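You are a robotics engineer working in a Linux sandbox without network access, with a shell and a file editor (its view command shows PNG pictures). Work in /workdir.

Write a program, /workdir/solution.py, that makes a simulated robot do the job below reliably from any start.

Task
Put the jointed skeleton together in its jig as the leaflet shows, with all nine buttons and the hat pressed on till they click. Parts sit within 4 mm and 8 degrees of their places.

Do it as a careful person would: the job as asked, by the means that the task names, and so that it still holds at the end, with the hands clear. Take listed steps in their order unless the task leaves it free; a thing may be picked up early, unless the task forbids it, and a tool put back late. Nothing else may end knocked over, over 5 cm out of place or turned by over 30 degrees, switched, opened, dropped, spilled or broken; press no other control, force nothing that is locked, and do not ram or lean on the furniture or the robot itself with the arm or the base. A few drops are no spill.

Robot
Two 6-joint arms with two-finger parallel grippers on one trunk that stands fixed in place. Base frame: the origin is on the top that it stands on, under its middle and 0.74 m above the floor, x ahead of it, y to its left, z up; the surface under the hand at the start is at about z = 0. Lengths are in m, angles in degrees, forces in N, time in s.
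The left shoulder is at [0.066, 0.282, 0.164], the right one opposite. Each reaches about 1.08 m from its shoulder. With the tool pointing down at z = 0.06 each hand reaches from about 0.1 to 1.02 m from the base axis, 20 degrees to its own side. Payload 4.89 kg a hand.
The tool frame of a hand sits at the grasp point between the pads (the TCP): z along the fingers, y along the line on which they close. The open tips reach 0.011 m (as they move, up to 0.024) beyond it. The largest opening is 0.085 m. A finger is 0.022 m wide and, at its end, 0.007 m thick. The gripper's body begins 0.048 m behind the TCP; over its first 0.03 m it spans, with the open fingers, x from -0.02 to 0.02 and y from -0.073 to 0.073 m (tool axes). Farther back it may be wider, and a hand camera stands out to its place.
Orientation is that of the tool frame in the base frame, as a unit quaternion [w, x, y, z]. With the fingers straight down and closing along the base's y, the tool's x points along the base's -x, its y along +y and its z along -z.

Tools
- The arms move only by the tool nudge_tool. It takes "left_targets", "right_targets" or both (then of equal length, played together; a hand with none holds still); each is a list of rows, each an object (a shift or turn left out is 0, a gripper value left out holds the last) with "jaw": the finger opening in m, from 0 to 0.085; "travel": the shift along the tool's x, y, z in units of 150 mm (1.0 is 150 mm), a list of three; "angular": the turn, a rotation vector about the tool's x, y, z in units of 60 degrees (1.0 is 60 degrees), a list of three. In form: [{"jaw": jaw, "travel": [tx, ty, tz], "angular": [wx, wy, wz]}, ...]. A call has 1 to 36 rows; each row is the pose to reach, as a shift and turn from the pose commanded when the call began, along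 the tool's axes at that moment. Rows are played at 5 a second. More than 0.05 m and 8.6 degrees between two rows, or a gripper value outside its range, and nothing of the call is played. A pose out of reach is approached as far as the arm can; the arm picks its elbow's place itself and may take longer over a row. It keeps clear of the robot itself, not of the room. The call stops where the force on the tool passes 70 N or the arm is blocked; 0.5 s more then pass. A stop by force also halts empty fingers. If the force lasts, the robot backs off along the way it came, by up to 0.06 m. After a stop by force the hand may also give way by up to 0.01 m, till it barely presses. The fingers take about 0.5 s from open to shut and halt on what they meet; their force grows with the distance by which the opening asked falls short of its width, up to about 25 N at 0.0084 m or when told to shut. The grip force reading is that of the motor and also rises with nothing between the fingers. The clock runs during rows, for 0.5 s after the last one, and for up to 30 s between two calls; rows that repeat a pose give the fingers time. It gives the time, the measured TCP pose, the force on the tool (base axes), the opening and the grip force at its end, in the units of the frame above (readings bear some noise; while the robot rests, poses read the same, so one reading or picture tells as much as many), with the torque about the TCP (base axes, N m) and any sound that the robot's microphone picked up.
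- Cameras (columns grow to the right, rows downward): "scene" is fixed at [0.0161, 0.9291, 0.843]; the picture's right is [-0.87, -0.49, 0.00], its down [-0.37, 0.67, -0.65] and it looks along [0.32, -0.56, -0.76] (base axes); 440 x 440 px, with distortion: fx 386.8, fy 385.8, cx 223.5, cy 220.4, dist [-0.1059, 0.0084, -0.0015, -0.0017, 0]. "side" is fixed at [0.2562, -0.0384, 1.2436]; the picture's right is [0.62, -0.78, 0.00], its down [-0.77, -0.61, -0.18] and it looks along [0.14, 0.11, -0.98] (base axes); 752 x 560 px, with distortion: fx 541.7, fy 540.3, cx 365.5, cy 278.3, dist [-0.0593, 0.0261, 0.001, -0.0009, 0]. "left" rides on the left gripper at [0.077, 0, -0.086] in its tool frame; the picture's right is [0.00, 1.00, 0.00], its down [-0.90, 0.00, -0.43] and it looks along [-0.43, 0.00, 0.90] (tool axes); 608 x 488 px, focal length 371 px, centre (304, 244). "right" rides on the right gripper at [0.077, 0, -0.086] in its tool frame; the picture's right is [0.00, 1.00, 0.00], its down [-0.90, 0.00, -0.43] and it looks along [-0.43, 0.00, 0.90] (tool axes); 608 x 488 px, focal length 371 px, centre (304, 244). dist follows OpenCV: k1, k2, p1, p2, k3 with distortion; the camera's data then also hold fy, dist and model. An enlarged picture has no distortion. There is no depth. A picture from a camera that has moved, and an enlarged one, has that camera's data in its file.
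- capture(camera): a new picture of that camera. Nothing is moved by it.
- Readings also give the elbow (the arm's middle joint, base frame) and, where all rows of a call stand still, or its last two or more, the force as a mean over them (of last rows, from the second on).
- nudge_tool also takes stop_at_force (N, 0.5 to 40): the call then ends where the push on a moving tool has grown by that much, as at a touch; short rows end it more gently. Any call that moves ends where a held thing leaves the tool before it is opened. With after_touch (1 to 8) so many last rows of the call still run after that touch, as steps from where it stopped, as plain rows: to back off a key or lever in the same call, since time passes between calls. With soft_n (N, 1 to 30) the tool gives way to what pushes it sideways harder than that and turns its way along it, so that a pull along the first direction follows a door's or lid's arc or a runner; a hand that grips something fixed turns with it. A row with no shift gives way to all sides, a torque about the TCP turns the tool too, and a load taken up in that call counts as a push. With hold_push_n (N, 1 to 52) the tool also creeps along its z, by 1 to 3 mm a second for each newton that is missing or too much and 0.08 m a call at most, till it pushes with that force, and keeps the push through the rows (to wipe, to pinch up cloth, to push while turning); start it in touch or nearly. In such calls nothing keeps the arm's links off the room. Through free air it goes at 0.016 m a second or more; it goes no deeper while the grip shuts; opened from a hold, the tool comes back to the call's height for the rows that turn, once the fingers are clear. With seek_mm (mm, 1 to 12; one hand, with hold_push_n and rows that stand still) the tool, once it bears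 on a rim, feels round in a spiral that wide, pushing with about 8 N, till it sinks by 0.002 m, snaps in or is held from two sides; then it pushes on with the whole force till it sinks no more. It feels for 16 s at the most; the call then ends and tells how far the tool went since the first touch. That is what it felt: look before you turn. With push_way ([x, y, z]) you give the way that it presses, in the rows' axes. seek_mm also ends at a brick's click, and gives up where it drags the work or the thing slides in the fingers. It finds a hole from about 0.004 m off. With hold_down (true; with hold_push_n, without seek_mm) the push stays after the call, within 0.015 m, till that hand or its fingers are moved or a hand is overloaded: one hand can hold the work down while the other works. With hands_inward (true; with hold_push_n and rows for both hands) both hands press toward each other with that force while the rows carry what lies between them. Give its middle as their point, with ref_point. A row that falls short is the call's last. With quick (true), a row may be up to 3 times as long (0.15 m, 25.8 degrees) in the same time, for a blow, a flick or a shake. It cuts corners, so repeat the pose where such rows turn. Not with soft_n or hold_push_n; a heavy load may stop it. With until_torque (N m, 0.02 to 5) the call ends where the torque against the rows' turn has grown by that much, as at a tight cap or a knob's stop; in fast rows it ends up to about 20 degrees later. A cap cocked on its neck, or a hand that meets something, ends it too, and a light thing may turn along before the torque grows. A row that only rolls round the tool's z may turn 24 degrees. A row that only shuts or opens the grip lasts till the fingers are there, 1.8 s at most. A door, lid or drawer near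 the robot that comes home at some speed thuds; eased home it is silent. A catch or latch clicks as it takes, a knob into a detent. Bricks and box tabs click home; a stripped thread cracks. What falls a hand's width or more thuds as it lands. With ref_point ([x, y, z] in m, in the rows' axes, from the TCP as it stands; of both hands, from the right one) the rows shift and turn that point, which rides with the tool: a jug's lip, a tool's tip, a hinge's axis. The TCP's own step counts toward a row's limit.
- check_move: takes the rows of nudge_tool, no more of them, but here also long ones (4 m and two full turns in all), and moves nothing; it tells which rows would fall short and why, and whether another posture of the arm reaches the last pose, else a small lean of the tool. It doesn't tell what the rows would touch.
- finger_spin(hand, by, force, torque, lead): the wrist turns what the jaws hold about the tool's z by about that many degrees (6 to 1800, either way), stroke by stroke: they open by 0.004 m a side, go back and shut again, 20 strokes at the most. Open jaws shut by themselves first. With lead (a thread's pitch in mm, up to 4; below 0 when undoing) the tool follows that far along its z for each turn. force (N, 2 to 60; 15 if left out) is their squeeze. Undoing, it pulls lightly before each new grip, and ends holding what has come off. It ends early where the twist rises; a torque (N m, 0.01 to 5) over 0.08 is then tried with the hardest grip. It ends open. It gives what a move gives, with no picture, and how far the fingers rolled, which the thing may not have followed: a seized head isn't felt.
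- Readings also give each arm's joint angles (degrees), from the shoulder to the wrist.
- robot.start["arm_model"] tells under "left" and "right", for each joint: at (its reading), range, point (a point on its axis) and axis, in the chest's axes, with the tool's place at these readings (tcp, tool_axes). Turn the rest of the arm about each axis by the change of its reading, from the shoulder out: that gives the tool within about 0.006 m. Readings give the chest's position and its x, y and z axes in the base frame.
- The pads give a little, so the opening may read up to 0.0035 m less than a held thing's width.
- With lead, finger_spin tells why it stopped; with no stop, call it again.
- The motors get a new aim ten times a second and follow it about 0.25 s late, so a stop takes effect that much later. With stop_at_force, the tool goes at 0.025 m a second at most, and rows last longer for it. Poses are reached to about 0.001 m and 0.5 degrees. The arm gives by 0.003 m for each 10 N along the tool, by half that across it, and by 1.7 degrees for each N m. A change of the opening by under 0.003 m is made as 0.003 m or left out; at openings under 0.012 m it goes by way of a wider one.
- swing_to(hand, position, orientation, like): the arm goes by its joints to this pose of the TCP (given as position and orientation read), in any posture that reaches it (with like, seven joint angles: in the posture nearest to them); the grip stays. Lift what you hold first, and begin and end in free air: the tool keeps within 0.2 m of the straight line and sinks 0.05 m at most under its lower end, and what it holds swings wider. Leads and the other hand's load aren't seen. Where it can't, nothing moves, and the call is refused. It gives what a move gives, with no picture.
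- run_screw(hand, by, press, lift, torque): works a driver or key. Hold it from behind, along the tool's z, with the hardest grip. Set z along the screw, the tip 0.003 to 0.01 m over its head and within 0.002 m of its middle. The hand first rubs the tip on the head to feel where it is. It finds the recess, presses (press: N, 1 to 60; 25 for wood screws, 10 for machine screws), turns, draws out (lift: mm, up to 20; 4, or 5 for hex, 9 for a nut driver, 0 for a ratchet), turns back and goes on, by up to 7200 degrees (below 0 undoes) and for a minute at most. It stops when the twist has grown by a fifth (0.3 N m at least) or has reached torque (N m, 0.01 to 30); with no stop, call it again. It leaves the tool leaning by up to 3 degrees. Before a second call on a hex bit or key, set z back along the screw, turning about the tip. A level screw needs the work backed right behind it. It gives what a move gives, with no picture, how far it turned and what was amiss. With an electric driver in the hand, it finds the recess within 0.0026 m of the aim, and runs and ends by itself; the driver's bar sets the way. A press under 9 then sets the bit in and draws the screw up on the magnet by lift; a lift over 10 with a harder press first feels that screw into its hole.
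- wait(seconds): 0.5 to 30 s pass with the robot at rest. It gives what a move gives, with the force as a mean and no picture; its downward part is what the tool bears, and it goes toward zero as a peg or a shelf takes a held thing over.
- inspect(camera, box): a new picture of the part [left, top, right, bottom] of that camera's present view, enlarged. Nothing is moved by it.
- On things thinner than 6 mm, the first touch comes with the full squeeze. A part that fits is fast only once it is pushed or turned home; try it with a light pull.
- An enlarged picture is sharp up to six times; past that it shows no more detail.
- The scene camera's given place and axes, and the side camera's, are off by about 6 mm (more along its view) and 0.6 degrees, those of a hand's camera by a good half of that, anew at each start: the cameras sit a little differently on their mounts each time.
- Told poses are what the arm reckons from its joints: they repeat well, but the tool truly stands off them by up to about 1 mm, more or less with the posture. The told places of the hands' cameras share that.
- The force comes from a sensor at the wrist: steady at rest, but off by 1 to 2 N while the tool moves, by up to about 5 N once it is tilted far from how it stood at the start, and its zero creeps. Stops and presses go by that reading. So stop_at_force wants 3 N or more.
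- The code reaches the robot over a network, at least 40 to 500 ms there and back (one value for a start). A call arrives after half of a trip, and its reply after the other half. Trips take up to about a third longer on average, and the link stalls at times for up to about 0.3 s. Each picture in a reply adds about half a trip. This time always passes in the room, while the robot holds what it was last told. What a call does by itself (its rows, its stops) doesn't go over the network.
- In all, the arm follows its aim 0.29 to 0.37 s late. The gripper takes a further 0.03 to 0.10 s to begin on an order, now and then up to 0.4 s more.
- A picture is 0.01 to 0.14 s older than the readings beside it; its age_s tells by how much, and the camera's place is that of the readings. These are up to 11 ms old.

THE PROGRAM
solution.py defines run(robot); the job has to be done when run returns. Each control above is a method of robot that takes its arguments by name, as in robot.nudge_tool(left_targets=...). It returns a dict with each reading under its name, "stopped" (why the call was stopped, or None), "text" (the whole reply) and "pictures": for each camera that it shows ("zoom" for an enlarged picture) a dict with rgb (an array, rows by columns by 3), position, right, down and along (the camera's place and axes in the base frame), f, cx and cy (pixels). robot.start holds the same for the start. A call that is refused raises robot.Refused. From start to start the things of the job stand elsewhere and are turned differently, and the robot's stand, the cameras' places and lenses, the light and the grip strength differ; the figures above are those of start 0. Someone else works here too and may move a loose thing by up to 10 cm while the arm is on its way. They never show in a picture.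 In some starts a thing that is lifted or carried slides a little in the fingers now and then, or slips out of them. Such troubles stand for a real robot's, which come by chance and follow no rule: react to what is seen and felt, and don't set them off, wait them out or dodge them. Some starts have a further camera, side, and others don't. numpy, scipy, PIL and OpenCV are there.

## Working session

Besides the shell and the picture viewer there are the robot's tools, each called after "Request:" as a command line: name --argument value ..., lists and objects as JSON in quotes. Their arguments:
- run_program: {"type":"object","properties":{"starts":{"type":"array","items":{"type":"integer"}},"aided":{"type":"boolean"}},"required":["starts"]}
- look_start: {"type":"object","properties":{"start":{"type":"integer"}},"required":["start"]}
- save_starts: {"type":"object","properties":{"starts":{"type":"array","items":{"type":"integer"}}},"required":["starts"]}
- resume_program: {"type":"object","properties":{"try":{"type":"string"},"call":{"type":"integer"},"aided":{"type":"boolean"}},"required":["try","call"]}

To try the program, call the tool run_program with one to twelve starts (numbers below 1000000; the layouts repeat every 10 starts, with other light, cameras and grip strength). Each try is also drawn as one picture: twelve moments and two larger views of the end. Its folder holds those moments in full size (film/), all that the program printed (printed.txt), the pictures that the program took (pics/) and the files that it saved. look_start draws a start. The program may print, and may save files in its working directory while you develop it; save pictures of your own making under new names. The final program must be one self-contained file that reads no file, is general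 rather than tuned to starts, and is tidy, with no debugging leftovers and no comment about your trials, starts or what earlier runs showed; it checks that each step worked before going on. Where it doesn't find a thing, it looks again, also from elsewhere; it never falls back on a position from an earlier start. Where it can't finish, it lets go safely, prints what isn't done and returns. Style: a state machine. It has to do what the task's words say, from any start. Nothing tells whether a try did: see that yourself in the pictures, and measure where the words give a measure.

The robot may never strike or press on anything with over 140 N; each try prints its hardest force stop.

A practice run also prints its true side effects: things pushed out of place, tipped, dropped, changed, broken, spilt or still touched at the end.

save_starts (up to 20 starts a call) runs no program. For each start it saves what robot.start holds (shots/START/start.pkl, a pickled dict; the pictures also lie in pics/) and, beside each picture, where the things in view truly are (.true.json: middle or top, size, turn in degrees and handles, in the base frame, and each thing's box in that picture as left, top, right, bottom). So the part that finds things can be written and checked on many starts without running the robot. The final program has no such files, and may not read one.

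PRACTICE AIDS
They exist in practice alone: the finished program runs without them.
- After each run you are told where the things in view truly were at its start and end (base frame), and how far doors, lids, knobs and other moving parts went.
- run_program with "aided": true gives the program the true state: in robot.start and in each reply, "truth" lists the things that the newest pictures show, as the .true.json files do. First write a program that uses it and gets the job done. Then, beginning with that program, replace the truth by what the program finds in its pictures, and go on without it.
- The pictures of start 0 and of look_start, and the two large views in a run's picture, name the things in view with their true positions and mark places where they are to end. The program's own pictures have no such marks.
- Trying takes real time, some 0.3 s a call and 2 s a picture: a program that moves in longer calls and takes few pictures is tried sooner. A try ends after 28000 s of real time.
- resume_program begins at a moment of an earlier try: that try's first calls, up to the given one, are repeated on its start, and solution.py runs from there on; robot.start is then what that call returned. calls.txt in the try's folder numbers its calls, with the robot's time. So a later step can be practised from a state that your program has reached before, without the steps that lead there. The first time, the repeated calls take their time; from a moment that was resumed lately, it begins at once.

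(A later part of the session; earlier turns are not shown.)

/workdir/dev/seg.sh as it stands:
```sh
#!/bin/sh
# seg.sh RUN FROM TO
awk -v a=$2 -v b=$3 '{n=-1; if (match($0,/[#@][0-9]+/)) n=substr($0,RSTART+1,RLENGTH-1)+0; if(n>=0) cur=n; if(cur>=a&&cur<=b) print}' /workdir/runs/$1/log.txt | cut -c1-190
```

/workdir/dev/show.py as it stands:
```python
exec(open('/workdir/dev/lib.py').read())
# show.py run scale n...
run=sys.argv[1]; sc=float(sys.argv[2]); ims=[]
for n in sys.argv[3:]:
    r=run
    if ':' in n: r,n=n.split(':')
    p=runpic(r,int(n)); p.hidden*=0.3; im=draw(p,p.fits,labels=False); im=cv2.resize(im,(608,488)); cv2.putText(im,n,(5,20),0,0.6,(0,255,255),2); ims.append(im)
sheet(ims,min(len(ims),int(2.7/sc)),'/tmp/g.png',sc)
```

Request:
run_program --starts '[89,90,91,92,93,94,95,96,97,98,99,103]'

```text
start 89: the program ran to its end; ended at 878 s after 611 calls; force stops 0; side effects: none; picture: runs/038_start89/film.png
truly, at the start (base frame, m): rib cage middle [0.272, 0.412, 0.011], turned -13.0 degrees; forearm bone middle [0.513, 0.17, 0.011], turned 17.0 degrees; shin bone middle [0.67, 0.352, 0.011], turned -157.0 degrees; forearm bone middle [0.599, -0.349, 0.011], turned -35.0 degrees; shin bone middle [0.654, -0.463, 0.011], turned -72.0 degrees; skull middle [0.392, -0.211, 0.007], turned -89.0 degrees; upper arm bone middle [0.581, 0.41, 0.004], turned 35.0 degrees; thigh bone middle [0.561, 0.327, 0.004], turned 87.0 degrees; upper arm bone middle [0.291, -0.284, 0.004], turned 162.0 degrees; thigh bone middle [0.39, -0.367, 0.004], turned 97.0 degrees; orange button middle [0.49, 0.423, 0.006], turned -22.0 degrees; orange button middle [0.427, 0.34, 0.006], turned -67.0 degrees; orange button middle [0.612,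 0.487, 0.006], turned 78.0 degrees; orange button middle [0.467, 0.481, 0.006], turned -135.0 degrees; orange button middle [0.174, -0.242, 0.006], turned 5.0 degrees; orange button middle [0.454, -0.297, 0.006], turned 4.0 degrees
truly, at the end (base frame, m): rib cage middle [0.345, 0.079, 0.02], turned 0.0 degrees; forearm bone middle [0.449, 0.043, 0.02], turned 14.0 degrees; shin bone middle [0.286, -0.097, 0.02], turned 6.0 degrees; forearm bone middle [0.245, 0.042, 0.02], turned -8.0 degrees; shin bone middle [0.403, -0.096, 0.02], turned -6.0 degrees; skull middle [0.345, 0.177, 0.024], turned -1.0 degrees; upper arm bone middle [0.274, 0.1, 0.021], turned -48.0 degrees; thigh bone middle [0.385, -0.022, 0.021], turned 17.0 degrees; upper arm bone middle [0.416, 0.1, 0.021], turned -132.0 degrees; thigh bone middle [0.305, -0.022, 0.021], turned 163.0 degrees; orange button middle [0.391, 0.122, 0.031], turned -51.0 degrees; orange button middle [0.345, 0.144, 0.031], turned -96.0 degrees; orange button middle [0.25, 0.078, 0.031], turned 19.0 degrees; orange button middle [0.299, 0.122, 0.031], turned 169.0 degrees; orange button middle [0.293, -0.062, 0.031], turned 34.0 degrees; orange button middle [0.317, 0.017, 0.031], turned 5.0 degrees
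left shin: the fingers didn't close on the part
The skeleton is put together.

start 90: the program ran to its end; ended at 1020 s after 630 calls; force stops 0; side effects: none; picture: runs/038_start90/film.png
truly, at the start (base frame, m): rib cage middle [0.269, 0.396, 0.011], turned -6.0 degrees; forearm bone middle [0.138, 0.618, 0.011], turned 120.0 degrees; shin bone middle [0.584, 0.629, 0.011], turned -100.0 degrees; forearm bone middle [0.328, -0.19, 0.011], turned 125.0 degrees; shin bone middle [0.445, -0.187, 0.011], turned -165.0 degrees; skull middle [0.105, -0.23, 0.007], turned -104.0 degrees; upper arm bone middle [0.34, 0.672, 0.004], turned 147.0 degrees; thigh bone middle [0.605, 0.53, 0.004], turned 122.0 degrees; upper arm bone middle [0.666, -0.343, 0.004], turned 1.0 degrees; thigh bone middle [0.639, -0.139, 0.004], turned -11.0 degrees; orange button middle [0.39, 0.371, 0.006], turned 164.0 degrees; orange button middle [0.427, 0.415, 0.006], turned 71.0 degrees; orange button middle [0.592, 0.46, 0.006], turned 11.0 degrees; orange button middle [0.449, 0.513, 0.006], turned -9.0 degrees; orange button middle [0.472, -0.414, 0.006], turned -11.0 degrees; orange button middle [0.272, -0.347, 0.006], turned -72.0 degrees
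truly, at the end (base frame, m): rib cage middle [0.346, 0.128, 0.02], turned 0.0 degrees; forearm bone middle [0.45, 0.091, 0.02], turned 14.0 degrees; shin bone middle [0.286, -0.047, 0.02], turned 6.0 degrees; forearm bone middle [0.245, 0.092, 0.02], turned -9.0 degrees; shin bone middle [0.404, -0.046, 0.02], turned -5.0 degrees; skull middle [0.346, 0.226, 0.024], turned 0.0 degrees; upper arm bone middle [0.275, 0.149, 0.021], turned 132.0 degrees; thigh bone middle [0.385, 0.027, 0.021], turned 17.0 degrees; upper arm bone middle [0.416, 0.149, 0.021], turned 48.0 degrees; thigh bone middle [0.305, 0.027, 0.021], turned -17.0 degrees; orange button middle [0.346, 0.193, 0.031], turned 134.0 degrees; orange button middle [0.3, 0.171, 0.031], turned 41.0 degrees; orange button middle [0.251, 0.127, 0.031], turned -48.0 degrees; orange button middle [0.392, 0.171, 0.031], turned -69.0 degrees; orange button middle [0.373, 0.066, 0.031], turned 48.0 degrees; orange button middle [0.293, -0.012, 0.031], turned -43.0 degrees
skull: the part doesn't go down on its seat
The skeleton is put together.

start 91: the program ran to its end; ended at 1170 s after 656 calls; force stops 0; side effects: none; picture: runs/038_start91/film.png
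truly, at the start (base frame, m): rib cage middle [0.194, 0.204, 0.011], turned 55.0 degrees; forearm bone middle [0.199, 0.431, 0.011], turned 47.0 degrees; shin bone middle [0.277, 0.343, 0.011], turned -81.0 degrees; forearm bone middle [0.307, -0.435, 0.011], turned 142.0 degrees; shin bone middle [0.62, -0.597, 0.011], turned -66.0 degrees; skull middle [0.498, -0.711, 0.007], turned -130.0 degrees; upper arm bone middle [0.403, 0.339, 0.004], turned 65.0 degrees; thigh bone middle [0.378, 0.214, 0.004], turned -137.0 degrees; upper arm bone middle [0.298, -0.715, 0.004], turned -65.0 degrees; thigh bone middle [0.57, -0.491, 0.004], turned -37.0 degrees; orange button middle [0.665, 0.193, 0.006], turned -120.0 degrees; orange button middle [0.459, 0.154, 0.006], turned 43.0 degrees; orange button middle [0.297, 0.422, 0.006], turned -138.0 degrees; orange button middle [0.451, 0.193, 0.006], turned -168.0 degrees; orange button middle [0.427, -0.465, 0.006], turned -142.0 degrees; orange button middle [0.146, -0.484, 0.006], turned 142.0 degrees
truly, at the end (base frame, m): rib cage middle [0.295, -0.122, 0.02], turned 0.0 degrees; forearm bone middle [0.398, -0.159, 0.02], turned 14.0 degrees; shin bone middle [0.236, -0.297, 0.02], turned 5.0 degrees; forearm bone middle [0.195, -0.16, 0.02], turned -9.0 degrees; shin bone middle [0.354, -0.296, 0.02], turned -6.0 degrees; skull middle [0.295, -0.024, 0.024], turned -1.0 degrees; upper arm bone middle [0.366, -0.101, 0.021], turned 47.0 degrees; thigh bone middle [0.336, -0.222, 0.021], turned -163.0 degrees; upper arm bone middle [0.225, -0.101, 0.021], turned 133.0 degrees; thigh bone middle [0.256, -0.223, 0.021], turned -17.0 degrees; orange button middle [0.324, -0.183, 0.031], turned -180.0 degrees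; orange button middle [0.2, -0.124, 0.031], turned 43.0 degrees; orange button middle [0.268, -0.184, 0.031], turned -167.0 degrees; orange button middle [0.39, -0.124, 0.031], turned 162.0 degrees; orange button middle [0.295, -0.056, 0.031], turned -81.0 degrees; orange button middle [0.348, -0.262, 0.031], turned -128.0 degrees
left knee button: the part doesn't go down on its seat
The skeleton is put together.

start 92: the program ran to its end; ended at 1083 s after 605 calls; force stops 0; side effects: none; picture: runs/038_start92/film.png
truly, at the start (base frame, m): rib cage middle [0.238, 0.418, 0.011], turned 112.0 degrees; forearm bone middle [0.565, 0.362, 0.011], turned 147.0 degrees; shin bone middle [0.486, 0.533, 0.011], turned -122.0 degrees; forearm bone middle [0.599, -0.44, 0.011], turned -6.0 degrees; shin bone middle [0.248, -0.247, 0.011], turned 83.0 degrees; skull middle [0.168, -0.099, 0.007], turned 138.0 degrees; upper arm bone middle [0.233, 0.629, 0.004], turned -158.0 degrees; thigh bone middle [0.45, 0.403, 0.004], turned 143.0 degrees; upper arm bone middle [0.502, -0.045, 0.004], turned 173.0 degrees; thigh bone middle [0.59, -0.349, 0.004], turned 99.0 degrees; orange button middle [0.6, 0.452, 0.006], turned 163.0 degrees; orange button middle [0.355, 0.601, 0.006], turned -14.0 degrees; orange button middle [0.353, 0.538, 0.006], turned -155.0 degrees; orange button middle [0.475, -0.293, 0.006], turned -151.0 degrees; orange button middle [0.238, -0.299, 0.006], turned 10.0 degrees; orange button middle [0.433, -0.175, 0.006], turned 47.0 degrees
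truly, at the end (base frame, m): rib cage middle [0.345, 0.128, 0.02], turned 0.0 degrees; forearm bone middle [0.449, 0.092, 0.02], turned 14.0 degrees; shin bone middle [0.286, -0.046, 0.02], turned 6.0 degrees; forearm bone middle [0.245, 0.091, 0.02], turned -8.0 degrees; shin bone middle [0.403, -0.047, 0.02], turned -6.0 degrees; skull middle [0.345, 0.226, 0.024], turned 0.0 degrees; upper arm bone middle [0.275, 0.149, 0.021], turned 132.0 degrees; thigh bone middle [0.305, 0.028, 0.021], turned 162.0 degrees; upper arm bone middle [0.416, 0.149, 0.021], turned -132.0 degrees; thigh bone middle [0.384, 0.027, 0.021], turned -164.0 degrees; orange button middle [0.373, 0.066, 0.031], turned 103.0 degrees; orange button middle [0.317, 0.066, 0.031], turned -101.0 degrees; orange button middle [0.441, 0.127, 0.031], turned 145.0 degrees; orange button middle [0.299, 0.171, 0.031], turned -92.0 degrees; orange button middle [0.293, -0.011, 0.031], turned 40.0 degrees; orange button middle [0.391, 0.171, 0.031], turned 76.0 degrees
right elbow button: the fingers didn't close on the part
right knee button: the part doesn't lie right in the fingers
The skeleton is put together.

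start 93: the program ran to its end; ended at 1260 s after 768 calls; force stops 0; side effects: none; picture: runs/038_start93/film.png
truly, at the start (base frame, m): rib cage middle [0.073, 0.272, 0.011], turned 73.0 degrees; forearm bone middle [0.392, 0.367, 0.011], turned 143.0 degrees; shin bone middle [0.216, 0.465, 0.011], turned -63.0 degrees; forearm bone middle [0.29, -0.264, 0.011], turned 1.0 degrees; shin bone middle [0.444, -0.493, 0.011], turned -138.0 degrees; skull middle [0.177, -0.249, 0.007], turned 158.0 degrees; upper arm bone middle [0.422, 0.566, 0.004], turned -81.0 degrees; thigh bone middle [0.615, 0.481, 0.004], turned 24.0 degrees; upper arm bone middle [0.464, -0.225, 0.004], turned -24.0 degrees; thigh bone middle [0.441, -0.384, 0.004], turned 108.0 degrees; orange button middle [0.487, 0.311, 0.006], turned -154.0 degrees; orange button middle [0.662, 0.301, 0.006], turned 15.0 degrees; orange button middle [0.474, 0.201, 0.006], turned -60.0 degrees; orange button middle [0.248, 0.385, 0.006], turned 131.0 degrees; orange button middle [0.439, 0.083, 0.006], turned 99.0 degrees; orange button middle [0.304, -0.188, 0.006], turned 149.0 degrees
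truly, at the end (base frame, m): rib cage middle [0.295, 0.078, 0.02], turned 0.0 degrees; forearm bone middle [0.195, 0.041, 0.02], turned -9.0 degrees; shin bone middle [0.236, -0.098, 0.02], turned 5.0 degrees; forearm bone middle [0.399, 0.043, 0.02], turned 15.0 degrees; shin bone middle [0.353, -0.096, 0.02], turned -6.0 degrees; skull middle [0.295, 0.177, 0.024], turned -1.0 degrees; upper arm bone middle [0.365, 0.1, 0.021], turned -131.0 degrees; thigh bone middle [0.255, -0.024, 0.021], turned -17.0 degrees; upper arm bone middle [0.224, 0.099, 0.021], turned -47.0 degrees; thigh bone middle [0.335, -0.023, 0.021], turned -163.0 degrees; orange button middle [0.294, 0.143, 0.031], turned 175.0 degrees; orange button middle [0.243, -0.063, 0.031], turned -49.0 degrees; orange button middle [0.248, 0.121, 0.031], turned -90.0 degrees; orange button middle [0.39, 0.078, 0.031], turned 103.0 degrees; orange button middle [0.34, 0.122, 0.031], turned 179.0 degrees; orange button middle [0.323, 0.016, 0.031], turned -145.0 degrees
left shin: the part doesn't go down on its seat
left shin: the part doesn't go down on its seat
left shin: the part doesn't go down on its seat
The skeleton is put together.

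start 94: the program ran to its end; ended at 883 s after 607 calls; force stops 0; side effects: none; picture: runs/038_start94/film.png
truly, at the start (base frame, m): rib cage middle [0.27, 0.407, 0.011], turned -108.0 degrees; forearm bone middle [0.39, 0.622, 0.011], turned 117.0 degrees; shin bone middle [0.243, 0.562, 0.011], turned -169.0 degrees; forearm bone middle [0.584, -0.156, 0.011], turned -64.0 degrees; shin bone middle [0.459, -0.314, 0.011], turned 162.0 degrees; skull middle [0.223, -0.248, 0.007], turned -120.0 degrees; upper arm bone middle [0.583, 0.436, 0.004], turned 152.0 degrees; thigh bone middle [0.453, 0.407, 0.004], turned -31.0 degrees; upper arm bone middle [0.158, -0.069, 0.004], turned -98.0 degrees; thigh bone middle [0.359, -0.181, 0.004], turned -66.0 degrees; orange button middle [0.514, 0.508, 0.006], turned -107.0 degrees; orange button middle [0.498, 0.171, 0.006], turned -143.0 degrees; orange button middle [0.421, 0.558, 0.006], turned 73.0 degrees; orange button middle [0.523, 0.351, 0.006], turned -175.0 degrees; orange button middle [0.519, -0.024, 0.006], turned 49.0 degrees; orange button middle [0.446, -0.163, 0.006], turned 49.0 degrees
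truly, at the end (base frame, m): rib cage middle [0.345, 0.128, 0.02], turned 1.0 degrees; forearm bone middle [0.245, 0.091, 0.02], turned -8.0 degrees; shin bone middle [0.286, -0.047, 0.02], turned 6.0 degrees; forearm bone middle [0.449, 0.092, 0.02], turned 14.0 degrees; shin bone middle [0.403, -0.047, 0.02], turned -6.0 degrees; skull middle [0.346, 0.227, 0.024], turned -2.0 degrees; upper arm bone middle [0.275, 0.149, 0.021], turned 132.0 degrees; thigh bone middle [0.305, 0.027, 0.021], turned -18.0 degrees; upper arm bone middle [0.416, 0.15, 0.021], turned -133.0 degrees; thigh bone middle [0.385, 0.027, 0.021], turned 16.0 degrees; orange button middle [0.299, 0.171, 0.031], turned -167.0 degrees; orange button middle [0.25, 0.127, 0.031], turned -173.0 degrees; orange button middle [0.345, 0.194, 0.031], turned 13.0 degrees; orange button middle [0.391, 0.172, 0.031], turned 155.0 degrees; orange button middle [0.44, 0.127, 0.031], turned 48.0 degrees; orange button middle [0.318, 0.067, 0.031], turned 50.0 degrees
left upper arm: the part doesn't go down on its seat
left upper arm: the part doesn't go down on its seat
left upper arm: the part doesn't go down on its seat
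right upper arm: the part doesn't go down on its seat
The skeleton is put together.

start 95: the program ran to its end; ended at 872 s after 586 calls; force stops 0; side effects: none; picture: runs/038_start95/film.png
truly, at the start (base frame, m): rib cage middle [0.242, 0.457, 0.011], turned 150.0 degrees; forearm bone middle [0.622, 0.404, 0.011], turned 45.0 degrees; shin bone middle [0.638, 0.582, 0.011], turned -173.0 degrees; forearm bone middle [0.094, -0.269, 0.011], turned -49.0 degrees; shin bone middle [0.299, -0.36, 0.011], turned -75.0 degrees; skull middle [0.295, -0.238, 0.007], turned -37.0 degrees; thigh bone middle [0.481, 0.535, 0.004], turned 152.0 degrees; upper arm bone middle [0.282, -0.444, 0.004], turned -55.0 degrees; thigh bone middle [0.464, -0.216, 0.004], turned 172.0 degrees; orange button middle [0.397, 0.485, 0.006], turned -23.0 degrees; orange button middle [0.356, 0.524, 0.006], turned -82.0 degrees; orange button middle [0.449, 0.68, 0.006], turned 119.0 degrees; orange button middle [0.498, 0.363, 0.006], turned -57.0 degrees; orange button middle [0.533, -0.26, 0.006], turned -35.0 degrees; orange button middle [0.431, -0.342, 0.006], turned -168.0 degrees; orange button middle [0.648, -0.154, 0.006], turned -95.0 degrees
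truly, at the end (base frame, m): rib cage middle [0.344, 0.129, 0.02], turned 0.0 degrees; forearm bone middle [0.244, 0.093, 0.02], turned -8.0 degrees; shin bone middle [0.286, -0.046, 0.02], turned 6.0 degrees; forearm bone middle [0.448, 0.093, 0.02], turned 14.0 degrees; shin bone middle [0.403, -0.046, 0.02], turned -6.0 degrees; skull middle [0.344, 0.227, 0.024], turned 0.0 degrees; upper arm bone middle [0.415, 0.151, 0.021], turned 48.0 degrees; thigh bone middle [0.304, 0.028, 0.021], turned 164.0 degrees; upper arm bone middle [0.274, 0.15, 0.021], turned -48.0 degrees; thigh bone middle [0.384, 0.028, 0.021], turned -163.0 degrees; orange button middle [0.298, 0.173, 0.031], turned -85.0 degrees; orange button middle [0.344, 0.195, 0.031], turned -142.0 degrees; orange button middle [0.249, 0.128, 0.031], turned 26.0 degrees; orange button middle [0.39, 0.173, 0.031], turned -86.0 degrees; orange button middle [0.316, 0.068, 0.031], turned -27.0 degrees; orange button middle [0.372, 0.068, 0.031], turned -140.0 degrees
right thigh: stopped in row 5 (left hand): the held thing left the tool; the commanded pose is now the measured one
right shoulder button: the part is no longer where it was
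The skeleton is put together.

start 96: the program ran to its end; ended at 955 s after 609 calls; force stops 0; side effects: none; picture: runs/038_start96/film.png
truly, at the start (base frame, m): rib cage middle [0.216, 0.405, 0.011], turned 99.0 degrees; forearm bone middle [0.248, 0.626, 0.011], turned 161.0 degrees; shin bone middle [0.482, 0.48, 0.011], turned -81.0 degrees; forearm bone middle [0.292, -0.192, 0.011], turned -11.0 degrees; shin bone middle [0.504, -0.402, 0.011], turned 23.0 degrees; skull middle [0.568, -0.193, 0.007], turned -63.0 degrees; upper arm bone middle [0.489, 0.572, 0.004], turned 10.0 degrees; thigh bone middle [0.449, 0.382, 0.004], turned 27.0 degrees; upper arm bone middle [0.546, -0.273, 0.004], turned 77.0 degrees; thigh bone middle [0.404, -0.211, 0.004], turned 174.0 degrees; orange button middle [0.381, 0.382, 0.006], turned 44.0 degrees; orange button middle [0.541, 0.414, 0.006], turned -92.0 degrees; orange button middle [0.666, 0.496, 0.006], turned -164.0 degrees; orange button middle [0.613, 0.457, 0.006], turned 98.0 degrees; orange button middle [0.502, -0.323, 0.006], turned -140.0 degrees; orange button middle [0.365, -0.483, 0.006], turned 162.0 degrees
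truly, at the end (base frame, m): rib cage middle [0.345, 0.128, 0.02], turned -1.0 degrees; forearm bone middle [0.448, 0.092, 0.02], turned 14.0 degrees; shin bone middle [0.286, -0.046, 0.02], turned 6.0 degrees; forearm bone middle [0.244, 0.093, 0.02], turned -9.0 degrees; shin bone middle [0.404, -0.046, 0.02], turned -6.0 degrees; skull middle [0.346, 0.226, 0.024], turned 0.0 degrees; upper arm bone middle [0.415, 0.149, 0.021], turned -132.0 degrees; thigh bone middle [0.304, 0.028, 0.021], turned -17.0 degrees; upper arm bone middle [0.275, 0.15, 0.021], turned 131.0 degrees; thigh bone middle [0.385, 0.027, 0.021], turned -162.0 degrees; orange button middle [0.346, 0.193, 0.031], turned 9.0 degrees; orange button middle [0.299, 0.172, 0.031], turned -125.0 degrees; orange button middle [0.44, 0.127, 0.031], turned 166.0 degrees; orange button middle [0.25, 0.128, 0.031], turned 32.0 degrees; orange button middle [0.372, 0.066, 0.031], turned -111.0 degrees; orange button middle [0.293, -0.011, 0.031], turned -112.0 degrees
rib cage: the part doesn't lie right in the fingers
hat: the part doesn't go down on its seat
hat: the part doesn't go down on its seat
The skeleton is put together.

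start 97: the program ran to its end; ended at 974 s after 602 calls; force stops 0; side effects: none; picture: runs/038_start97/film.png
truly, at the start (base frame, m): rib cage middle [0.311, 0.555, 0.011], turned 42.0 degrees; forearm bone middle [0.434, 0.395, 0.011], turned -74.0 degrees; shin bone middle [0.62, 0.569, 0.011], turned -82.0 degrees; forearm bone middle [0.313, -0.232, 0.011], turned 1.0 degrees; shin bone middle [0.647, -0.24, 0.011], turned -162.0 degrees; skull middle [0.154, -0.053, 0.007], turned 100.0 degrees; upper arm bone middle [0.449, 0.502, 0.004], turned 160.0 degrees; thigh bone middle [0.527, 0.551, 0.004], turned -15.0 degrees; upper arm bone middle [0.334, -0.408, 0.004], turned 0.0 degrees; thigh bone middle [0.507, -0.318, 0.004], turned 142.0 degrees; orange button middle [0.51, 0.233, 0.006], turned -150.0 degrees; orange button middle [0.198, 0.389, 0.006], turned 3.0 degrees; orange button middle [0.683, 0.367, 0.006], turned 80.0 degrees; orange button middle [0.59, 0.484, 0.006], turned -131.0 degrees; orange button middle [0.521, -0.433, 0.006], turned 58.0 degrees; orange button middle [0.412, -0.292, 0.006], turned -170.0 degrees
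truly, at the end (base frame, m): rib cage middle [0.346, 0.128, 0.02], turned 0.0 degrees; forearm bone middle [0.245, 0.092, 0.02], turned -8.0 degrees; shin bone middle [0.286, -0.046, 0.02], turned 6.0 degrees; forearm bone middle [0.449, 0.092, 0.02], turned 14.0 degrees; shin bone middle [0.404, -0.046, 0.02], turned -6.0 degrees; skull middle [0.346, 0.227, 0.024], turned 0.0 degrees; upper arm bone middle [0.416, 0.149, 0.021], turned 47.0 degrees; thigh bone middle [0.305, 0.028, 0.021], turned -17.0 degrees; upper arm bone middle [0.275, 0.15, 0.021], turned 132.0 degrees; thigh bone middle [0.385, 0.027, 0.021], turned -163.0 degrees; orange button middle [0.346, 0.194, 0.031], turned -150.0 degrees; orange button middle [0.293, -0.011, 0.031], turned -27.0 degrees; orange button middle [0.397, -0.011, 0.031], turned 21.0 degrees; orange button middle [0.3, 0.172, 0.031], turned -161.0 degrees; orange button middle [0.373, 0.067, 0.031], turned 118.0 degrees; orange button middle [0.317, 0.067, 0.031], turned -140.0 degrees
left upper arm: the part doesn't go down on its seat
left upper arm: the part doesn't go down on its seat
The skeleton is put together.

start 98: the program ran to its end; ended at 997 s after 574 calls; force stops 0; side effects: none; picture: runs/038_start98/film.png
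truly, at the start (base frame, m): rib cage middle [0.362, 0.426, 0.011], turned -91.0 degrees; forearm bone middle [0.49, 0.635, 0.011], turned 93.0 degrees; shin bone middle [0.218, 0.523, 0.011], turned -50.0 degrees; forearm bone middle [0.118, -0.099, 0.011], turned -65.0 degrees; shin bone middle [0.276, -0.395, 0.011], turned 57.0 degrees; skull middle [0.447, -0.163, 0.007], turned -29.0 degrees; upper arm bone middle [0.645, 0.468, 0.004], turned 47.0 degrees; thigh bone middle [0.486, 0.342, 0.004], turned 13.0 degrees; upper arm bone middle [0.503, -0.297, 0.004], turned -67.0 degrees; thigh bone middle [0.612, -0.432, 0.004], turned -129.0 degrees; orange button middle [0.506, 0.196, 0.006], turned -67.0 degrees; orange button middle [0.163, 0.383, 0.006], turned 88.0 degrees; orange button middle [0.309, 0.554, 0.006], turned 3.0 degrees; orange button middle [0.517, 0.423, 0.006], turned 39.0 degrees; orange button middle [0.645, -0.319, 0.006], turned -82.0 degrees; orange button middle [0.516, 0.0, 0.006], turned -122.0 degrees
truly, at the end (base frame, m): rib cage middle [0.345, 0.128, 0.02], turned -1.0 degrees; forearm bone middle [0.448, 0.091, 0.02], turned 14.0 degrees; shin bone middle [0.286, -0.047, 0.02], turned 6.0 degrees; forearm bone middle [0.245, 0.091, 0.02], turned -8.0 degrees; shin bone middle [0.403, -0.047, 0.02], turned -6.0 degrees; skull middle [0.345, 0.226, 0.024], turned 1.0 degrees; upper arm bone middle [0.275, 0.149, 0.021], turned -47.0 degrees; thigh bone middle [0.304, 0.027, 0.021], turned -17.0 degrees; upper arm bone middle [0.416, 0.149, 0.021], turned 47.0 degrees; thigh bone middle [0.384, 0.027, 0.021], turned -163.0 degrees; orange button middle [0.316, 0.067, 0.031], turned -72.0 degrees; orange button middle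 [0.396, -0.012, 0.031], turned 28.0 degrees; orange button middle [0.372, 0.066, 0.031], turned -89.0 degrees; orange button middle [0.293, -0.012, 0.031], turned -23.0 degrees; orange button middle [0.25, 0.127, 0.031], turned -22.0 degrees; orange button middle [0.44, 0.126, 0.031], turned -122.0 degrees
The skeleton is put together.

start 99: the program ran to its end; ended at 1047 s after 565 calls; force stops 0; side effects: none; picture: runs/038_start99/film.png
truly, at the start (base frame, m): rib cage middle [0.272, 0.412, 0.011], turned -13.0 degrees; forearm bone middle [0.513, 0.17, 0.011], turned 17.0 degrees; shin bone middle [0.67, 0.352, 0.011], turned -157.0 degrees; forearm bone middle [0.599, -0.349, 0.011], turned -35.0 degrees; shin bone middle [0.654, -0.463, 0.011], turned -72.0 degrees; skull middle [0.392, -0.211, 0.007], turned -89.0 degrees; upper arm bone middle [0.581, 0.41, 0.004], turned 35.0 degrees; thigh bone middle [0.561, 0.327, 0.004], turned 87.0 degrees; upper arm bone middle [0.291, -0.284, 0.004], turned 162.0 degrees; thigh bone middle [0.39, -0.367, 0.004], turned 97.0 degrees; orange button middle [0.49, 0.423, 0.006], turned -22.0 degrees; orange button middle [0.427, 0.34, 0.006], turned -67.0 degrees; orange button middle [0.612, 0.487, 0.006], turned 78.0 degrees; orange button middle [0.467, 0.481, 0.006], turned -135.0 degrees; orange button middle [0.174, -0.242, 0.006], turned 5.0 degrees; orange button middle [0.454, -0.297, 0.006], turned 4.0 degrees
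truly, at the end (base frame, m): rib cage middle [0.345, 0.078, 0.02], turned 0.0 degrees; forearm bone middle [0.449, 0.042, 0.02], turned 14.0 degrees; shin bone middle [0.286, -0.097, 0.02], turned 6.0 degrees; forearm bone middle [0.245, 0.041, 0.02], turned -8.0 degrees; shin bone middle [0.403, -0.096, 0.02], turned -6.0 degrees; skull middle [0.345, 0.176, 0.024], turned 0.0 degrees; upper arm bone middle [0.274, 0.099, 0.021], turned -48.0 degrees; thigh bone middle [0.385, -0.022, 0.021], turned 17.0 degrees; upper arm bone middle [0.415, 0.099, 0.021], turned -132.0 degrees; thigh bone middle [0.305, -0.023, 0.021], turned 163.0 degrees; orange button middle [0.391, 0.122, 0.031], turned -52.0 degrees; orange button middle [0.345, 0.143, 0.031], turned -97.0 degrees; orange button middle [0.25, 0.077, 0.031], turned 19.0 degrees; orange button middle [0.299, 0.121, 0.031], turned 164.0 degrees; orange button middle [0.293, -0.062, 0.031], turned 34.0 degrees; orange button middle [0.317, 0.016, 0.031], turned 4.0 degrees
The skeleton is put together.

start 103: the program ran to its end; ended at 1633 s after 862 calls; force stops 1, the hardest at 70 N; side effects: none; picture: runs/038_start103/film.png
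truly, at the start (base frame, m): rib cage middle [0.073, 0.272, 0.011], turned 73.0 degrees; forearm bone middle [0.392, 0.367, 0.011], turned 143.0 degrees; shin bone middle [0.216, 0.465, 0.011], turned -63.0 degrees; forearm bone middle [0.29, -0.264, 0.011], turned 1.0 degrees; shin bone middle [0.444, -0.493, 0.011], turned -138.0 degrees; skull middle [0.177, -0.249, 0.007], turned 158.0 degrees; upper arm bone middle [0.422, 0.566, 0.004], turned -81.0 degrees; thigh bone middle [0.615, 0.481, 0.004], turned 24.0 degrees; upper arm bone middle [0.464, -0.225, 0.004], turned -24.0 degrees; thigh bone middle [0.441, -0.384, 0.004], turned 108.0 degrees; orange button middle [0.487, 0.311, 0.006], turned -154.0 degrees; orange button middle [0.662, 0.301, 0.006], turned 15.0 degrees; orange button middle [0.474, 0.201, 0.006], turned -60.0 degrees; orange button middle [0.248, 0.385, 0.006], turned 131.0 degrees; orange button middle [0.439, 0.083, 0.006], turned 99.0 degrees; orange button middle [0.304, -0.188, 0.006], turned 149.0 degrees
truly, at the end (base frame, m): rib cage middle [0.295, 0.079, 0.02], turned 0.0 degrees; forearm bone middle [0.195, 0.041, 0.02], turned -8.0 degrees; shin bone middle [0.236, -0.097, 0.02], turned 6.0 degrees; forearm bone middle [0.398, 0.042, 0.02], turned 15.0 degrees; shin bone middle [0.354, -0.096, 0.02], turned -6.0 degrees; skull middle [0.296, 0.177, 0.024], turned 0.0 degrees; upper arm bone middle [0.365, 0.099, 0.021], turned -133.0 degrees; thigh bone middle [0.255, -0.022, 0.021], turned -16.0 degrees; upper arm bone middle [0.225, 0.1, 0.021], turned -47.0 degrees; thigh bone middle [0.335, -0.022, 0.021], turned -162.0 degrees; orange button middle [0.295, 0.144, 0.031], turned 175.0 degrees; orange button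 middle [0.243, -0.062, 0.031], turned -46.0 degrees; orange button middle [0.249, 0.122, 0.031], turned -91.0 degrees; orange button middle [0.389, 0.077, 0.031], turned 101.0 degrees; orange button middle [0.266, 0.017, 0.031], turned 100.0 degrees; orange button middle [0.341, 0.122, 0.031], turned 179.0 degrees
rib cage: stopped in row 18 (right hand): the force on the tool passed its limit at 70 N (the readings are from after the stop); the commanded pose is now the measured one
rib cage: stopped in row 3 (right hand): the held thing left the tool; the commanded pose is now the measured one
right shin: stopped in row 19 (right hand): the held thing left the tool; the commanded pose is now the measured one
left hip button: the fingers met something on the way down
right hip button: the fingers didn't close on the part
right knee button: stopped in row 4 (right hand): the held thing left the tool; the commanded pose is now the measured one
The skeleton is put together.
```

```bash
cd /workdir; sh dev/seg.sh 038_start103 60 175 | cut -c1-220
```

```text
    #72 check: 36 rows: right hand would fall short: row 35, 36 (row 35: the arm would meet the robot's body; short by 0.005 m and 0.0 degrees; no clear posture reaches the l
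    #74 check: 36 rows: right hand would fall short: row 35, 36 (row 35: the arm would meet the robot's body; short by 0.005 m and 0.0 degrees; no clear posture reaches the l
[209.9s @69 441s] rib cage: right at (10.4,291.2,0.2 y72.6 t0.0) offers=0 lean=15 w=16 idle=105.0 cost=11.1
    pic#79 approach/rib cage: d=[-0.65 -0.31  0.13] rot=[ 0.03  0.01 -0.08] match=0.99 share=0.82
    pic#79 approach/rib cage: d=[-0.73 -0.28  0.33] rot=[ 0.24  0.08 -0.04] match=0.99 share=0.82
    #85 r n=5 [6] -> p=[105.4 261.3  28.4] F=[1.6, -1.0, 4.7] w=0.0223  
       short 1.0 side [-0.47 -0.06]
    #89 r n=20 [] -> p=[193.1 149.3  81.2] F=[-2.9, -3.4, 4.0] w=0.016  stopped in row 18 (right hand): the force on the tool passed its limit at 70 N (the readings are from after the stop);
!! #89 rib cage: stopped in row 18 (right hand): the force on the tool passed its limit at 70 N (the readings are from after the stop); the commanded pose is now the measured one
  #91 recover -> set_aside
    #93 r n=7 [] -> p=[243.4 239.2  77.4] F=[0.3, 0.5, 0.2] w=0.0  stopped in row 3 (right hand): the held thing left the tool; the commanded pose is now the measured one
!! #93 rib cage: stopped in row 3 (right hand): the held thing left the tool; the commanded pose is now the measured one
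  #94 recover -> look_nearby
  #101 look_nearby -> choose
[270.6s @101 501s] rib cage: left at (216.9,215.7,9.7 y-21.5 t3.3) offers=0 lean=0 w=16 idle=60.0 cost=10.6 ASKEW
    pic#105 approach/rib cage: d=[-6.19 -0.93 -0.48] rot=[ 0.01 -0.01  0.3 ] match=0.17 share=0.83
    pic#105 approach/rib cage: d=[-0.22  0.15  0.44] rot=[-0.07  0.14  0.01] match=0.98 share=0.78
    pic#108 from_two_sides/rib cage: d=[-0.02 -0.02  0.11] rot=[-0.03 -0.03 -0.  ] match=0.99 share=0.82
    #115 l n=7 [6] -> p=[180.8 127.2  36.8] F=[-0.1, 0.4, 0.8] w=0.0229  
       short -0.5 side [-0.37  0.57]
    #122 l n=12 [3] -> p=[487.9 448.2  24.2] F=[-0.1, -0.3, 1.2] w=0.016  STOP
       short 9.4 side [-0.55  0.24]
  #124 set_aside -> choose
[312.6s @124 533s] rib cage: left at (526.2,360.0,0.0 y-156.4 t0.0) offers=3 lean=0 w=16 idle=60.0 cost=3.9
    pic#127 approach/rib cage: d=[ 0.91 -0.86  0.09] rot=[-0.    0.04  0.43] match=0.99 share=0.78
    pic#127 approach/rib cage: d=[ 0.91 -0.88 -0.11] rot=[-0.15  0.26  0.42] match=0.99 share=0.78
    #133 l n=5 [6] -> p=[489.1 448.1  25.8] F=[0.2, -0.3, 1.0] w=0.0229  
       short 0.5 side [-0.47  0.17]
    pic#139 fit_or_askew/rib cage: d=[-0.32  0.57 -0.01] rot=[-0.03 -0.09  0.27] match=1.00 share=0.53
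    pic#139 fit_or_askew/rib cage: d=[-0.31  0.56 -0.07] rot=[-0.05 -0.07  0.27] match=1.00 share=0.53
    pic#139 sight/assembly: d=[-0.37 -0.23  0.05] rot=[ 0.06 -0.06  0.05] match=0.94 share=0.34
    #142 l n=7 [7] -> p=[294.   46.6  34.7] F=[0.5, -0.6, 1.1] w=0.016  STOP
       short 2.3 side [0.22 0.09]
    pic#145 check/assembly: d=[-0.41 -0.31 -0.18] rot=[ 0.06 -0.03  0.05] match=0.94 share=0.31
    pic#145 check/rib cage: d=[-0.38 -0.59  0.12] rot=[ 0.06 -0.12 -0.17] match=0.99 share=0.79
    pic#145 check/rib cage: d=[-0.37 -0.6   0.01] rot=[ 0.   -0.01 -0.18] match=1.00 share=0.78
[354.9s @145 566s] left forearm: left at (371.2,337.2,0.1 y142.9 t0.0) offers=3 lean=0 w=14 idle=60.0 cost=0.5
    pic#149 approach/forearm: d=[-0.68  0.14 -0.05] rot=[-0.    0.01 -0.01] match=0.96 share=0.80
    pic#149 approach/forearm: d=[-0.02  0.17 -1.67] rot=[0.   1.05 0.01] match=0.97 share=0.80
    #153 l n=5 [6] -> p=[386.7 357.9  25.7] F=[-0.1, 0.0, 1.1] w=0.02  
       short 0.4 side [ 0.66 -0.04]
    pic#159 fit_or_askew/forearm: d=[-0.89  0.3  -0.39] rot=[ 0.01 -0.18  0.43] match=0.97 share=0.30
    pic#159 fit_or_askew/forearm: d=[-0.46  0.33 -1.09] rot=[-0.02  0.2   0.45] match=0.97 share=0.30
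    pic#159 sight/assembly: d=[-0.99 -0.16  0.13] rot=[0.01 0.01 0.08] match=0.96 share=0.39
    #164 l n=7 [7] -> p=[196.7  53.   34.2] F=[0.1, -0.2, 1.3] w=0.0137  STOP
       short 2.0 side [-0.28 -0.97]
    pic#167 check/assembly: d=[-1.05 -0.11 -0.01] rot=[0.03 0.01 0.05] match=0.98 share=0.41
    pic#167 check/forearm: d=[ 1.27  0.64 -1.94] rot=[-0.01  0.59 -0.28] match=0.99 share=0.78
    pic#167 check/forearm: d=[ 0.4   0.6  -0.06] rot=[ 0.   -0.01 -0.28] match=0.98 share=0.79
[395.5s @167 599s] right forearm: left at (289.5,-229.9,0.1 y0.4 t0.0) offers=3 lean=0 w=14 idle=105.0 cost=1.3
    pic#172 approach/forearm: d=[ 0.71 -0.25 -0.3 ] rot=[-0.   -0.    0.11] match=0.95 share=0.81
    pic#172 approach/forearm: d=[ 1.28 -0.22 -1.51] rot=[-0.02  0.68  0.14] match=0.95 share=0.81
```

```bash
cd /workdir; for s in 90 91 93 94 96 97; do echo "== $s"; grep -n -B7 "go down on its seat" runs/038_start$s/log.txt | grep -v "short\|^--" | cut -d- -f2- | cut -c1-150 | sed 's/fit_or_askew/foa/'; done | head -120
```

```text
== 90
    #311 l n=5 [6] -> p=[  73.1 -221.1   24.6] F=[-0.2, 0.5, 0.0] w=0.0288  
    pic#316 foa/skull: d=[ 0.75  0.65 -0.63] rot=[ 0.07 -0.35  0.52] match=0.89 share=0.82
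    pic#316 foa/skull: d=[ 1.05  0.67 -1.39] rot=[ 0.61 -3.95  0.72] match=0.86 share=0.81
    pic#316 sight/assembly: d=[-0.71  0.3  -0.02] rot=[0.03 0.01 0.15] match=0.99 share=0.14
    #321 l n=10 [7] -> p=[346.7 193.2  54.2] F=[-1.2, 1.1, 0.7] w=0.022  STOP
150:!! #321 skull: the part doesn't go down on its seat
== 91
    pic#552 approach/button: d=[ 0.86  0.12 -0.72] rot=[ 0.09 -0.52 -0.  ] match=1.00 share=1.00
    #558 r n=5 [6] -> p=[ 319.4 -539.3   27.2] F=[0.0, -0.7, 0.2] w=0.0224  
    pic#563 sight/button: d=[-0.41  0.25  0.02] rot=[ 0.  0. -0.] match=1.00 share=0.48
    pic#563 sight/assembly: d=[-1.15 -1.27  0.19] rot=[ 0.04 -0.07 -0.16] match=0.87 share=0.32
    #568 r n=6 [7] -> p=[ 244.1 -264.    57.2] F=[-0.1, -0.9, -0.3] w=0.0159  STOP
284:!! #568 left knee button: the part doesn't go down on its seat
== 93
    #189 l n=5 [6] -> p=[330.  475.6  25.3] F=[0.1, 0.0, 0.5] w=0.0205  
    pic#195 foa/left shin: d=[1.22 0.6  0.49] rot=[ 0.24 -0.83  0.  ] match=0.83 share=0.56
    pic#195 foa/left shin: d=[-0.4   0.55  3.92] rot=[ 0.5  -3.33  0.11] match=0.95 share=0.56
    pic#195 sight/assembly: d=[0.18 0.52 0.26] rot=[-0.01  0.01  0.16] match=0.97 share=0.20
    #198 l n=7 [7] -> p=[245.6 -90.   37.5] F=[-0.2, 0.2, 1.1] w=0.0135  STOP
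72:!! #198 left shin: the part doesn't go down on its seat
  #200 recover -> carry
    pic#203 foa/left shin: d=[ 1.04 -0.03  0.65] rot=[ 0.13 -0.39 -0.13] match=0.82 share=0.55
    pic#203 foa/left shin: d=[ 0.3  -0.12  0.87] rot=[ 0.24 -4.05  0.1 ] match=0.93 share=0.55
    pic#203 sight/assembly: d=[0.12 0.52 0.33] rot=[ 0.   -0.01  0.16] match=0.98 share=0.21
    #208 l n=7 [7] -> p=[245.3 -90.5  37.7] F=[0.2, -0.1, 1.0] w=0.0135  STOP
79:!! #208 left shin: the part doesn't go down on its seat
  #210 recover -> carry
    pic#213 foa/left shin: d=[0.97 0.16 0.65] rot=[ 0.14 -0.39 -0.26] match=0.82 share=0.55
    pic#213 foa/left shin: d=[0.23 0.08 0.8 ] rot=[ 0.31 -4.12 -0.06] match=0.92 share=0.55
    pic#213 sight/assembly: d=[0.06 0.42 0.32] rot=[ 0.   -0.01  0.17] match=0.98 share=0.21
    #218 l n=7 [7] -> p=[245.5 -91.1  37.6] F=[0.1, -0.2, 1.4] w=0.0135  STOP
86:!! #218 left shin: the part doesn't go down on its seat
== 94
    #213 l n=5 [6] -> p=[581.9 437.3  24.6] F=[0.1, -0.5, -0.3] w=0.0211  
    pic#218 foa/upper arm: d=[ 0.25  0.85 -0.26] rot=[ 0.02 -0.39 -0.17] match=0.96 share=0.40
    pic#218 foa/upper arm: d=[ 0.4   0.84 -0.5 ] rot=[ 0.92 -0.34 -0.08] match=0.95 share=0.40
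    pic#218 sight/assembly: d=[-0.24  0.78  0.61] rot=[-0.05  0.04 -0.18] match=0.97 share=0.36
    #220 l n=10 [7] -> p=[274.9 150.7  53.8] F=[-0.3, 0.1, -1.0] w=0.0134  STOP
90:!! #220 left upper arm: the part doesn't go down on its seat
  #222 recover -> carry
    pic#225 foa/upper arm: d=[-0.16  0.29 -0.18] rot=[-0.   -0.05 -0.11] match=0.94 share=0.40
    pic#225 foa/upper arm: d=[ 0.09  0.   -0.75] rot=[ 3.09 -0.14  0.67] match=0.86 share=0.40
    pic#225 sight/assembly: d=[-0.59  0.52  0.7 ] rot=[-0.02 -0.02 -0.12] match=0.91 share=0.36
    #227 l n=10 [7] -> p=[275.5 150.9  53.9] F=[-0.4, -0.1, -0.3] w=0.0134  STOP
97:!! #227 left upper arm: the part doesn't go down on its seat
  #229 recover -> carry
    pic#232 foa/upper arm: d=[ 0.1  -0.08 -0.08] rot=[ 0.04 -0.02  0.12] match=0.94 share=0.40
    pic#232 foa/upper arm: d=[ 0.24 -0.11 -0.32] rot=[1.32 0.05 0.28] match=0.93 share=0.40
    pic#232 sight/assembly: d=[-0.4   0.53  0.74] rot=[-0.07  0.06  0.09] match=0.86 share=0.36
    #237 l n=10 [7] -> p=[275.2 150.1  53.4] F=[-0.2, 0.1, -0.5] w=0.0134  STOP
104:!! #237 left upper arm: the part doesn't go down on its seat
    #280 l n=5 [6] -> p=[157.8 -67.2  25.7] F=[0.0, -0.3, -0.2] w=0.0205  
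    pic#285 foa/upper arm: d=[ 0.42  0.78 -0.17] rot=[-0.02  0.06 -0.37] match=0.99 share=0.41
    pic#285 foa/upper arm: d=[ 0.67  0.78 -0.61] rot=[-0.1   0.32 -0.38] match=0.99 share=0.41
    pic#285 sight/assembly: d=[-0.28 -0.21  0.1 ] rot=[0.03 0.04 0.05] match=0.95 share=0.37
    #287 l n=10 [7] -> p=[415.1 149.1  54.9] F=[-0.3, -0.2, -0.7] w=0.0134  STOP
136:!! #287 right upper arm: the part doesn't go down on its seat
== 96
    pic#567 approach/hat: d=[-0.03 -1.41 -0.26] rot=[1.24 2.59 0.13] match=0.94 share=1.00
    #571 l n=5 [6] -> p=[ 290.5 -353.5   25. ] F=[0.5, -0.7, 0.2] w=0.0435  
    pic#577 sight/hat: d=[2.59 0.33 0.01] rot=[0.25 0.12 0.19] match=0.83 share=0.60
    pic#577 sight/assembly: d=[0.38 0.5  0.51] rot=[-0.01  0.02  0.32] match=0.94 share=0.13
    #582 l n=6 [7] -> p=[346.2 273.5  54.4] F=[0.3, -0.5, -0.2] w=0.036  STOP
302:!! #582 hat: the part doesn't go down on its seat
  #584 recover -> carry
    pic#587 sight/hat: d=[-0.25  0.42 -0.1 ] rot=[ 0.12 -0.   -0.02] match=0.86 share=0.61
    pic#587 sight/assembly: d=[0.25 0.3  0.75] rot=[-0.02  0.04  0.4 ] match=0.94 share=0.14
    #592 l n=6 [7] -> p=[346.9 272.7  54.5] F=[0.4, -0.2, -0.1] w=0.036  STOP
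308:!! #592 hat: the part doesn't go down on its seat
== 97
    #192 r n=5 [6] -> p=[ 335.4 -408.1   25.2] F=[-0.1, 0.2, 0.4] w=0.0207  
    pic#198 foa/upper arm: d=[ 0.3   0.31 -0.24] rot=[-0.06  0.08 -0.29] match=0.95 share=0.40
    pic#198 foa/upper arm: d=[ 0.66  0.28 -0.83] rot=[-0.48  0.42 -0.26] match=0.93 share=0.40
    pic#198 sight/assembly: d=[-0.18  0.25  0.21] rot=[-0.   -0.1   0.12] match=0.96 share=0.36
    #203 r n=10 [7] -> p=[275.6 150.6  54.9] F=[-0.7, 0.4, 0.7] w=0.0137  STOP
82:!! #203 left upper arm: the part doesn't go down on its seat
  #205 recover -> carry
    pic#208 foa/upper arm: d=[ 0.33 -0.12 -0.09] rot=[-0.05  0.1  -0.02] match=0.96 share=0.40
    pic#208 foa/upper arm: d=[ 0.51 -0.15 -0.39] rot=[-0.28  0.27  0.03] match=0.94 share=0.40
    pic#208 sight/assembly: d=[-0.23 -0.02  0.5 ] rot=[-0.02 -0.1   0.2 ] match=0.96 share=0.37
    #212 r n=10 [7] -> p=[275.8 150.9  54.3] F=[-0.5, 0.2, -1.1] w=0.0137  STOP
89:!! #212 left upper arm: the part doesn't go down on its seat
```

```bash
cd /workdir; sed -n 75,96p runs/038_start103/calls.txt | cut -c1-250; ls runs/038_start103/film; python3 dev/show.py 038_start103 0.85 79 97 101; sh dev/seg.sh 038_start93 60 125 | cut -c1-200
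```

```text
75 200.5 s check_move
76 201.0 s check_move
77 206.2 s nudge_tool
78 209.9 s nudge_tool
79 210.5 s inspect
80 211.2 s check_move
81 213.4 s nudge_tool
82 214.9 s nudge_tool
83 216.4 s nudge_tool
84 218.1 s nudge_tool
85 220.3 s nudge_tool
86 222.5 s nudge_tool
87 224.9 s nudge_tool
88 227.1 s check_move
89 231.8 s nudge_tool
90 233.3 s nudge_tool
91 234.9 s nudge_tool
92 237.0 s check_move
93 238.7 s nudge_tool
94 240.2 s nudge_tool
95 240.8 s check_move
96 246.1 s nudge_tool
00_0s.png
01_43s.png
02_115s.png
03_181s.png
04_262s.png
05_406s.png
06_558s.png
07_856s.png
08_1004s.png
09_1174s.png
10_1444s.png
11_1633s.png
    #72 check: 36 rows: right hand would fall short: row 35, 36 (row 35: the arm would meet the robot's body; short by 0.006 m and 0.0 degrees; no clear posture reaches the l
    #74 check: 36 rows: right hand would fall short: row 35, 36 (row 35: the arm would meet the robot's body; short by 0.006 m and 0.0 degrees; no clear posture reaches the l
[191.6s @69 446s] rib cage: right at (9.9,291.1,-0.2 y72.8 t0.0) offers=0 lean=15 w=16 idle=105.0 cost=11.1
    pic#79 approach/rib cage: d=[-0.49  0.03 -0.18] rot=[ 0.04 -0.   -0.15] match=0.99 share=0.81
    pic#79 approach/rib cage: d=[-0.42  0.04 -0.44] rot=[ 0.11 -0.01 -0.14] match=0.99 share=0.81
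    #82 r n=5 [6] -> p=[105.3 262.3  28.9] F=[0.1, -0.4, 3.8] w=0.0232  
       short 1.6 side [-0.6  -0.44]
    #90 r n=12 [3] -> p=[340.2 418.6  29.4] F=[-0.5, 0.1, 0.8] w=0.0159  STOP
       short 7.8 side [-0.69  0.1 ]
  #92 set_aside -> choose
[235.7s @92 479s] rib cage: left at (369.3,512.6,0.0 y-17.1 t0.0) offers=3 lean=0 w=16 idle=60.0 cost=2.9
    pic#99 approach/rib cage: d=[-0.83 -0.75  0.11] rot=[-0.   -0.01 -0.03] match=0.99 share=0.76
    pic#99 approach/rib cage: d=[-0.83 -0.76  0.1 ] rot=[-0.05 -0.02 -0.03] match=0.99 share=0.76
    #105 l n=5 [6] -> p=[339.8 418.5  25.1] F=[0.0, -0.1, 0.3] w=0.0232  
       short -0.2 side [ 0.78 -0.28]
    pic#110 fit_or_askew/rib cage: d=[ 0.75 -0.66 -0.28] rot=[-0.09 -0.06  0.16] match=1.00 share=0.52
    pic#110 fit_or_askew/rib cage: d=[ 0.76 -0.67 -0.35] rot=[-0.11 -0.03  0.16] match=1.00 share=0.52
    pic#110 sight/assembly: d=[-0.03 -1.05 -0.21] rot=[-0.01 -0.04  0.21] match=0.94 share=0.32
    #115 l n=7 [7] -> p=[294.6  45.5  33.9] F=[-0.4, 0.3, 0.8] w=0.0159  STOP
       short 1.9 side [-0.39  0.1 ]
    pic#118 check/assembly: d=[-0.04 -1.03 -0.3 ] rot=[-0.   -0.04  0.2 ] match=0.94 share=0.31
    pic#118 check/rib cage: d=[-0.01 -0.26  0.09] rot=[-0.12 -0.03 -0.09] match=0.99 share=0.80
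    pic#118 check/rib cage: d=[-0.   -0.24  0.04] rot=[-0.   -0.   -0.08] match=0.99 share=0.80
[271.4s @118 504s] left forearm: left at (370.6,338.1,0.0 y143.1 t0.0) offers=3 lean=0 w=14 idle=60.0 cost=0.5
    pic#122 approach/forearm: d=[ 0.13  0.21 -0.16] rot=[-0.   -0.    0.01] match=0.94 share=0.84
    pic#122 approach/forearm: d=[ 0.41  0.21 -0.76] rot=[0.01 0.32 0.01] match=0.94 share=0.84Traceback (most recent call last):
  File "/workdir/dev/show.py", line 7, in <module>
    p=runpic(r,int(n)); p.hidden*=0.3; im=draw(p,p.fits,labels=False); im=cv2.resize(im,(608,488)); cv2.putText(im,n,(5,20),0,0.6,(0,255,255),2); ims.append(im)
  File "<string>", line 36, in runpic
ValueError: 97 is not in list
```

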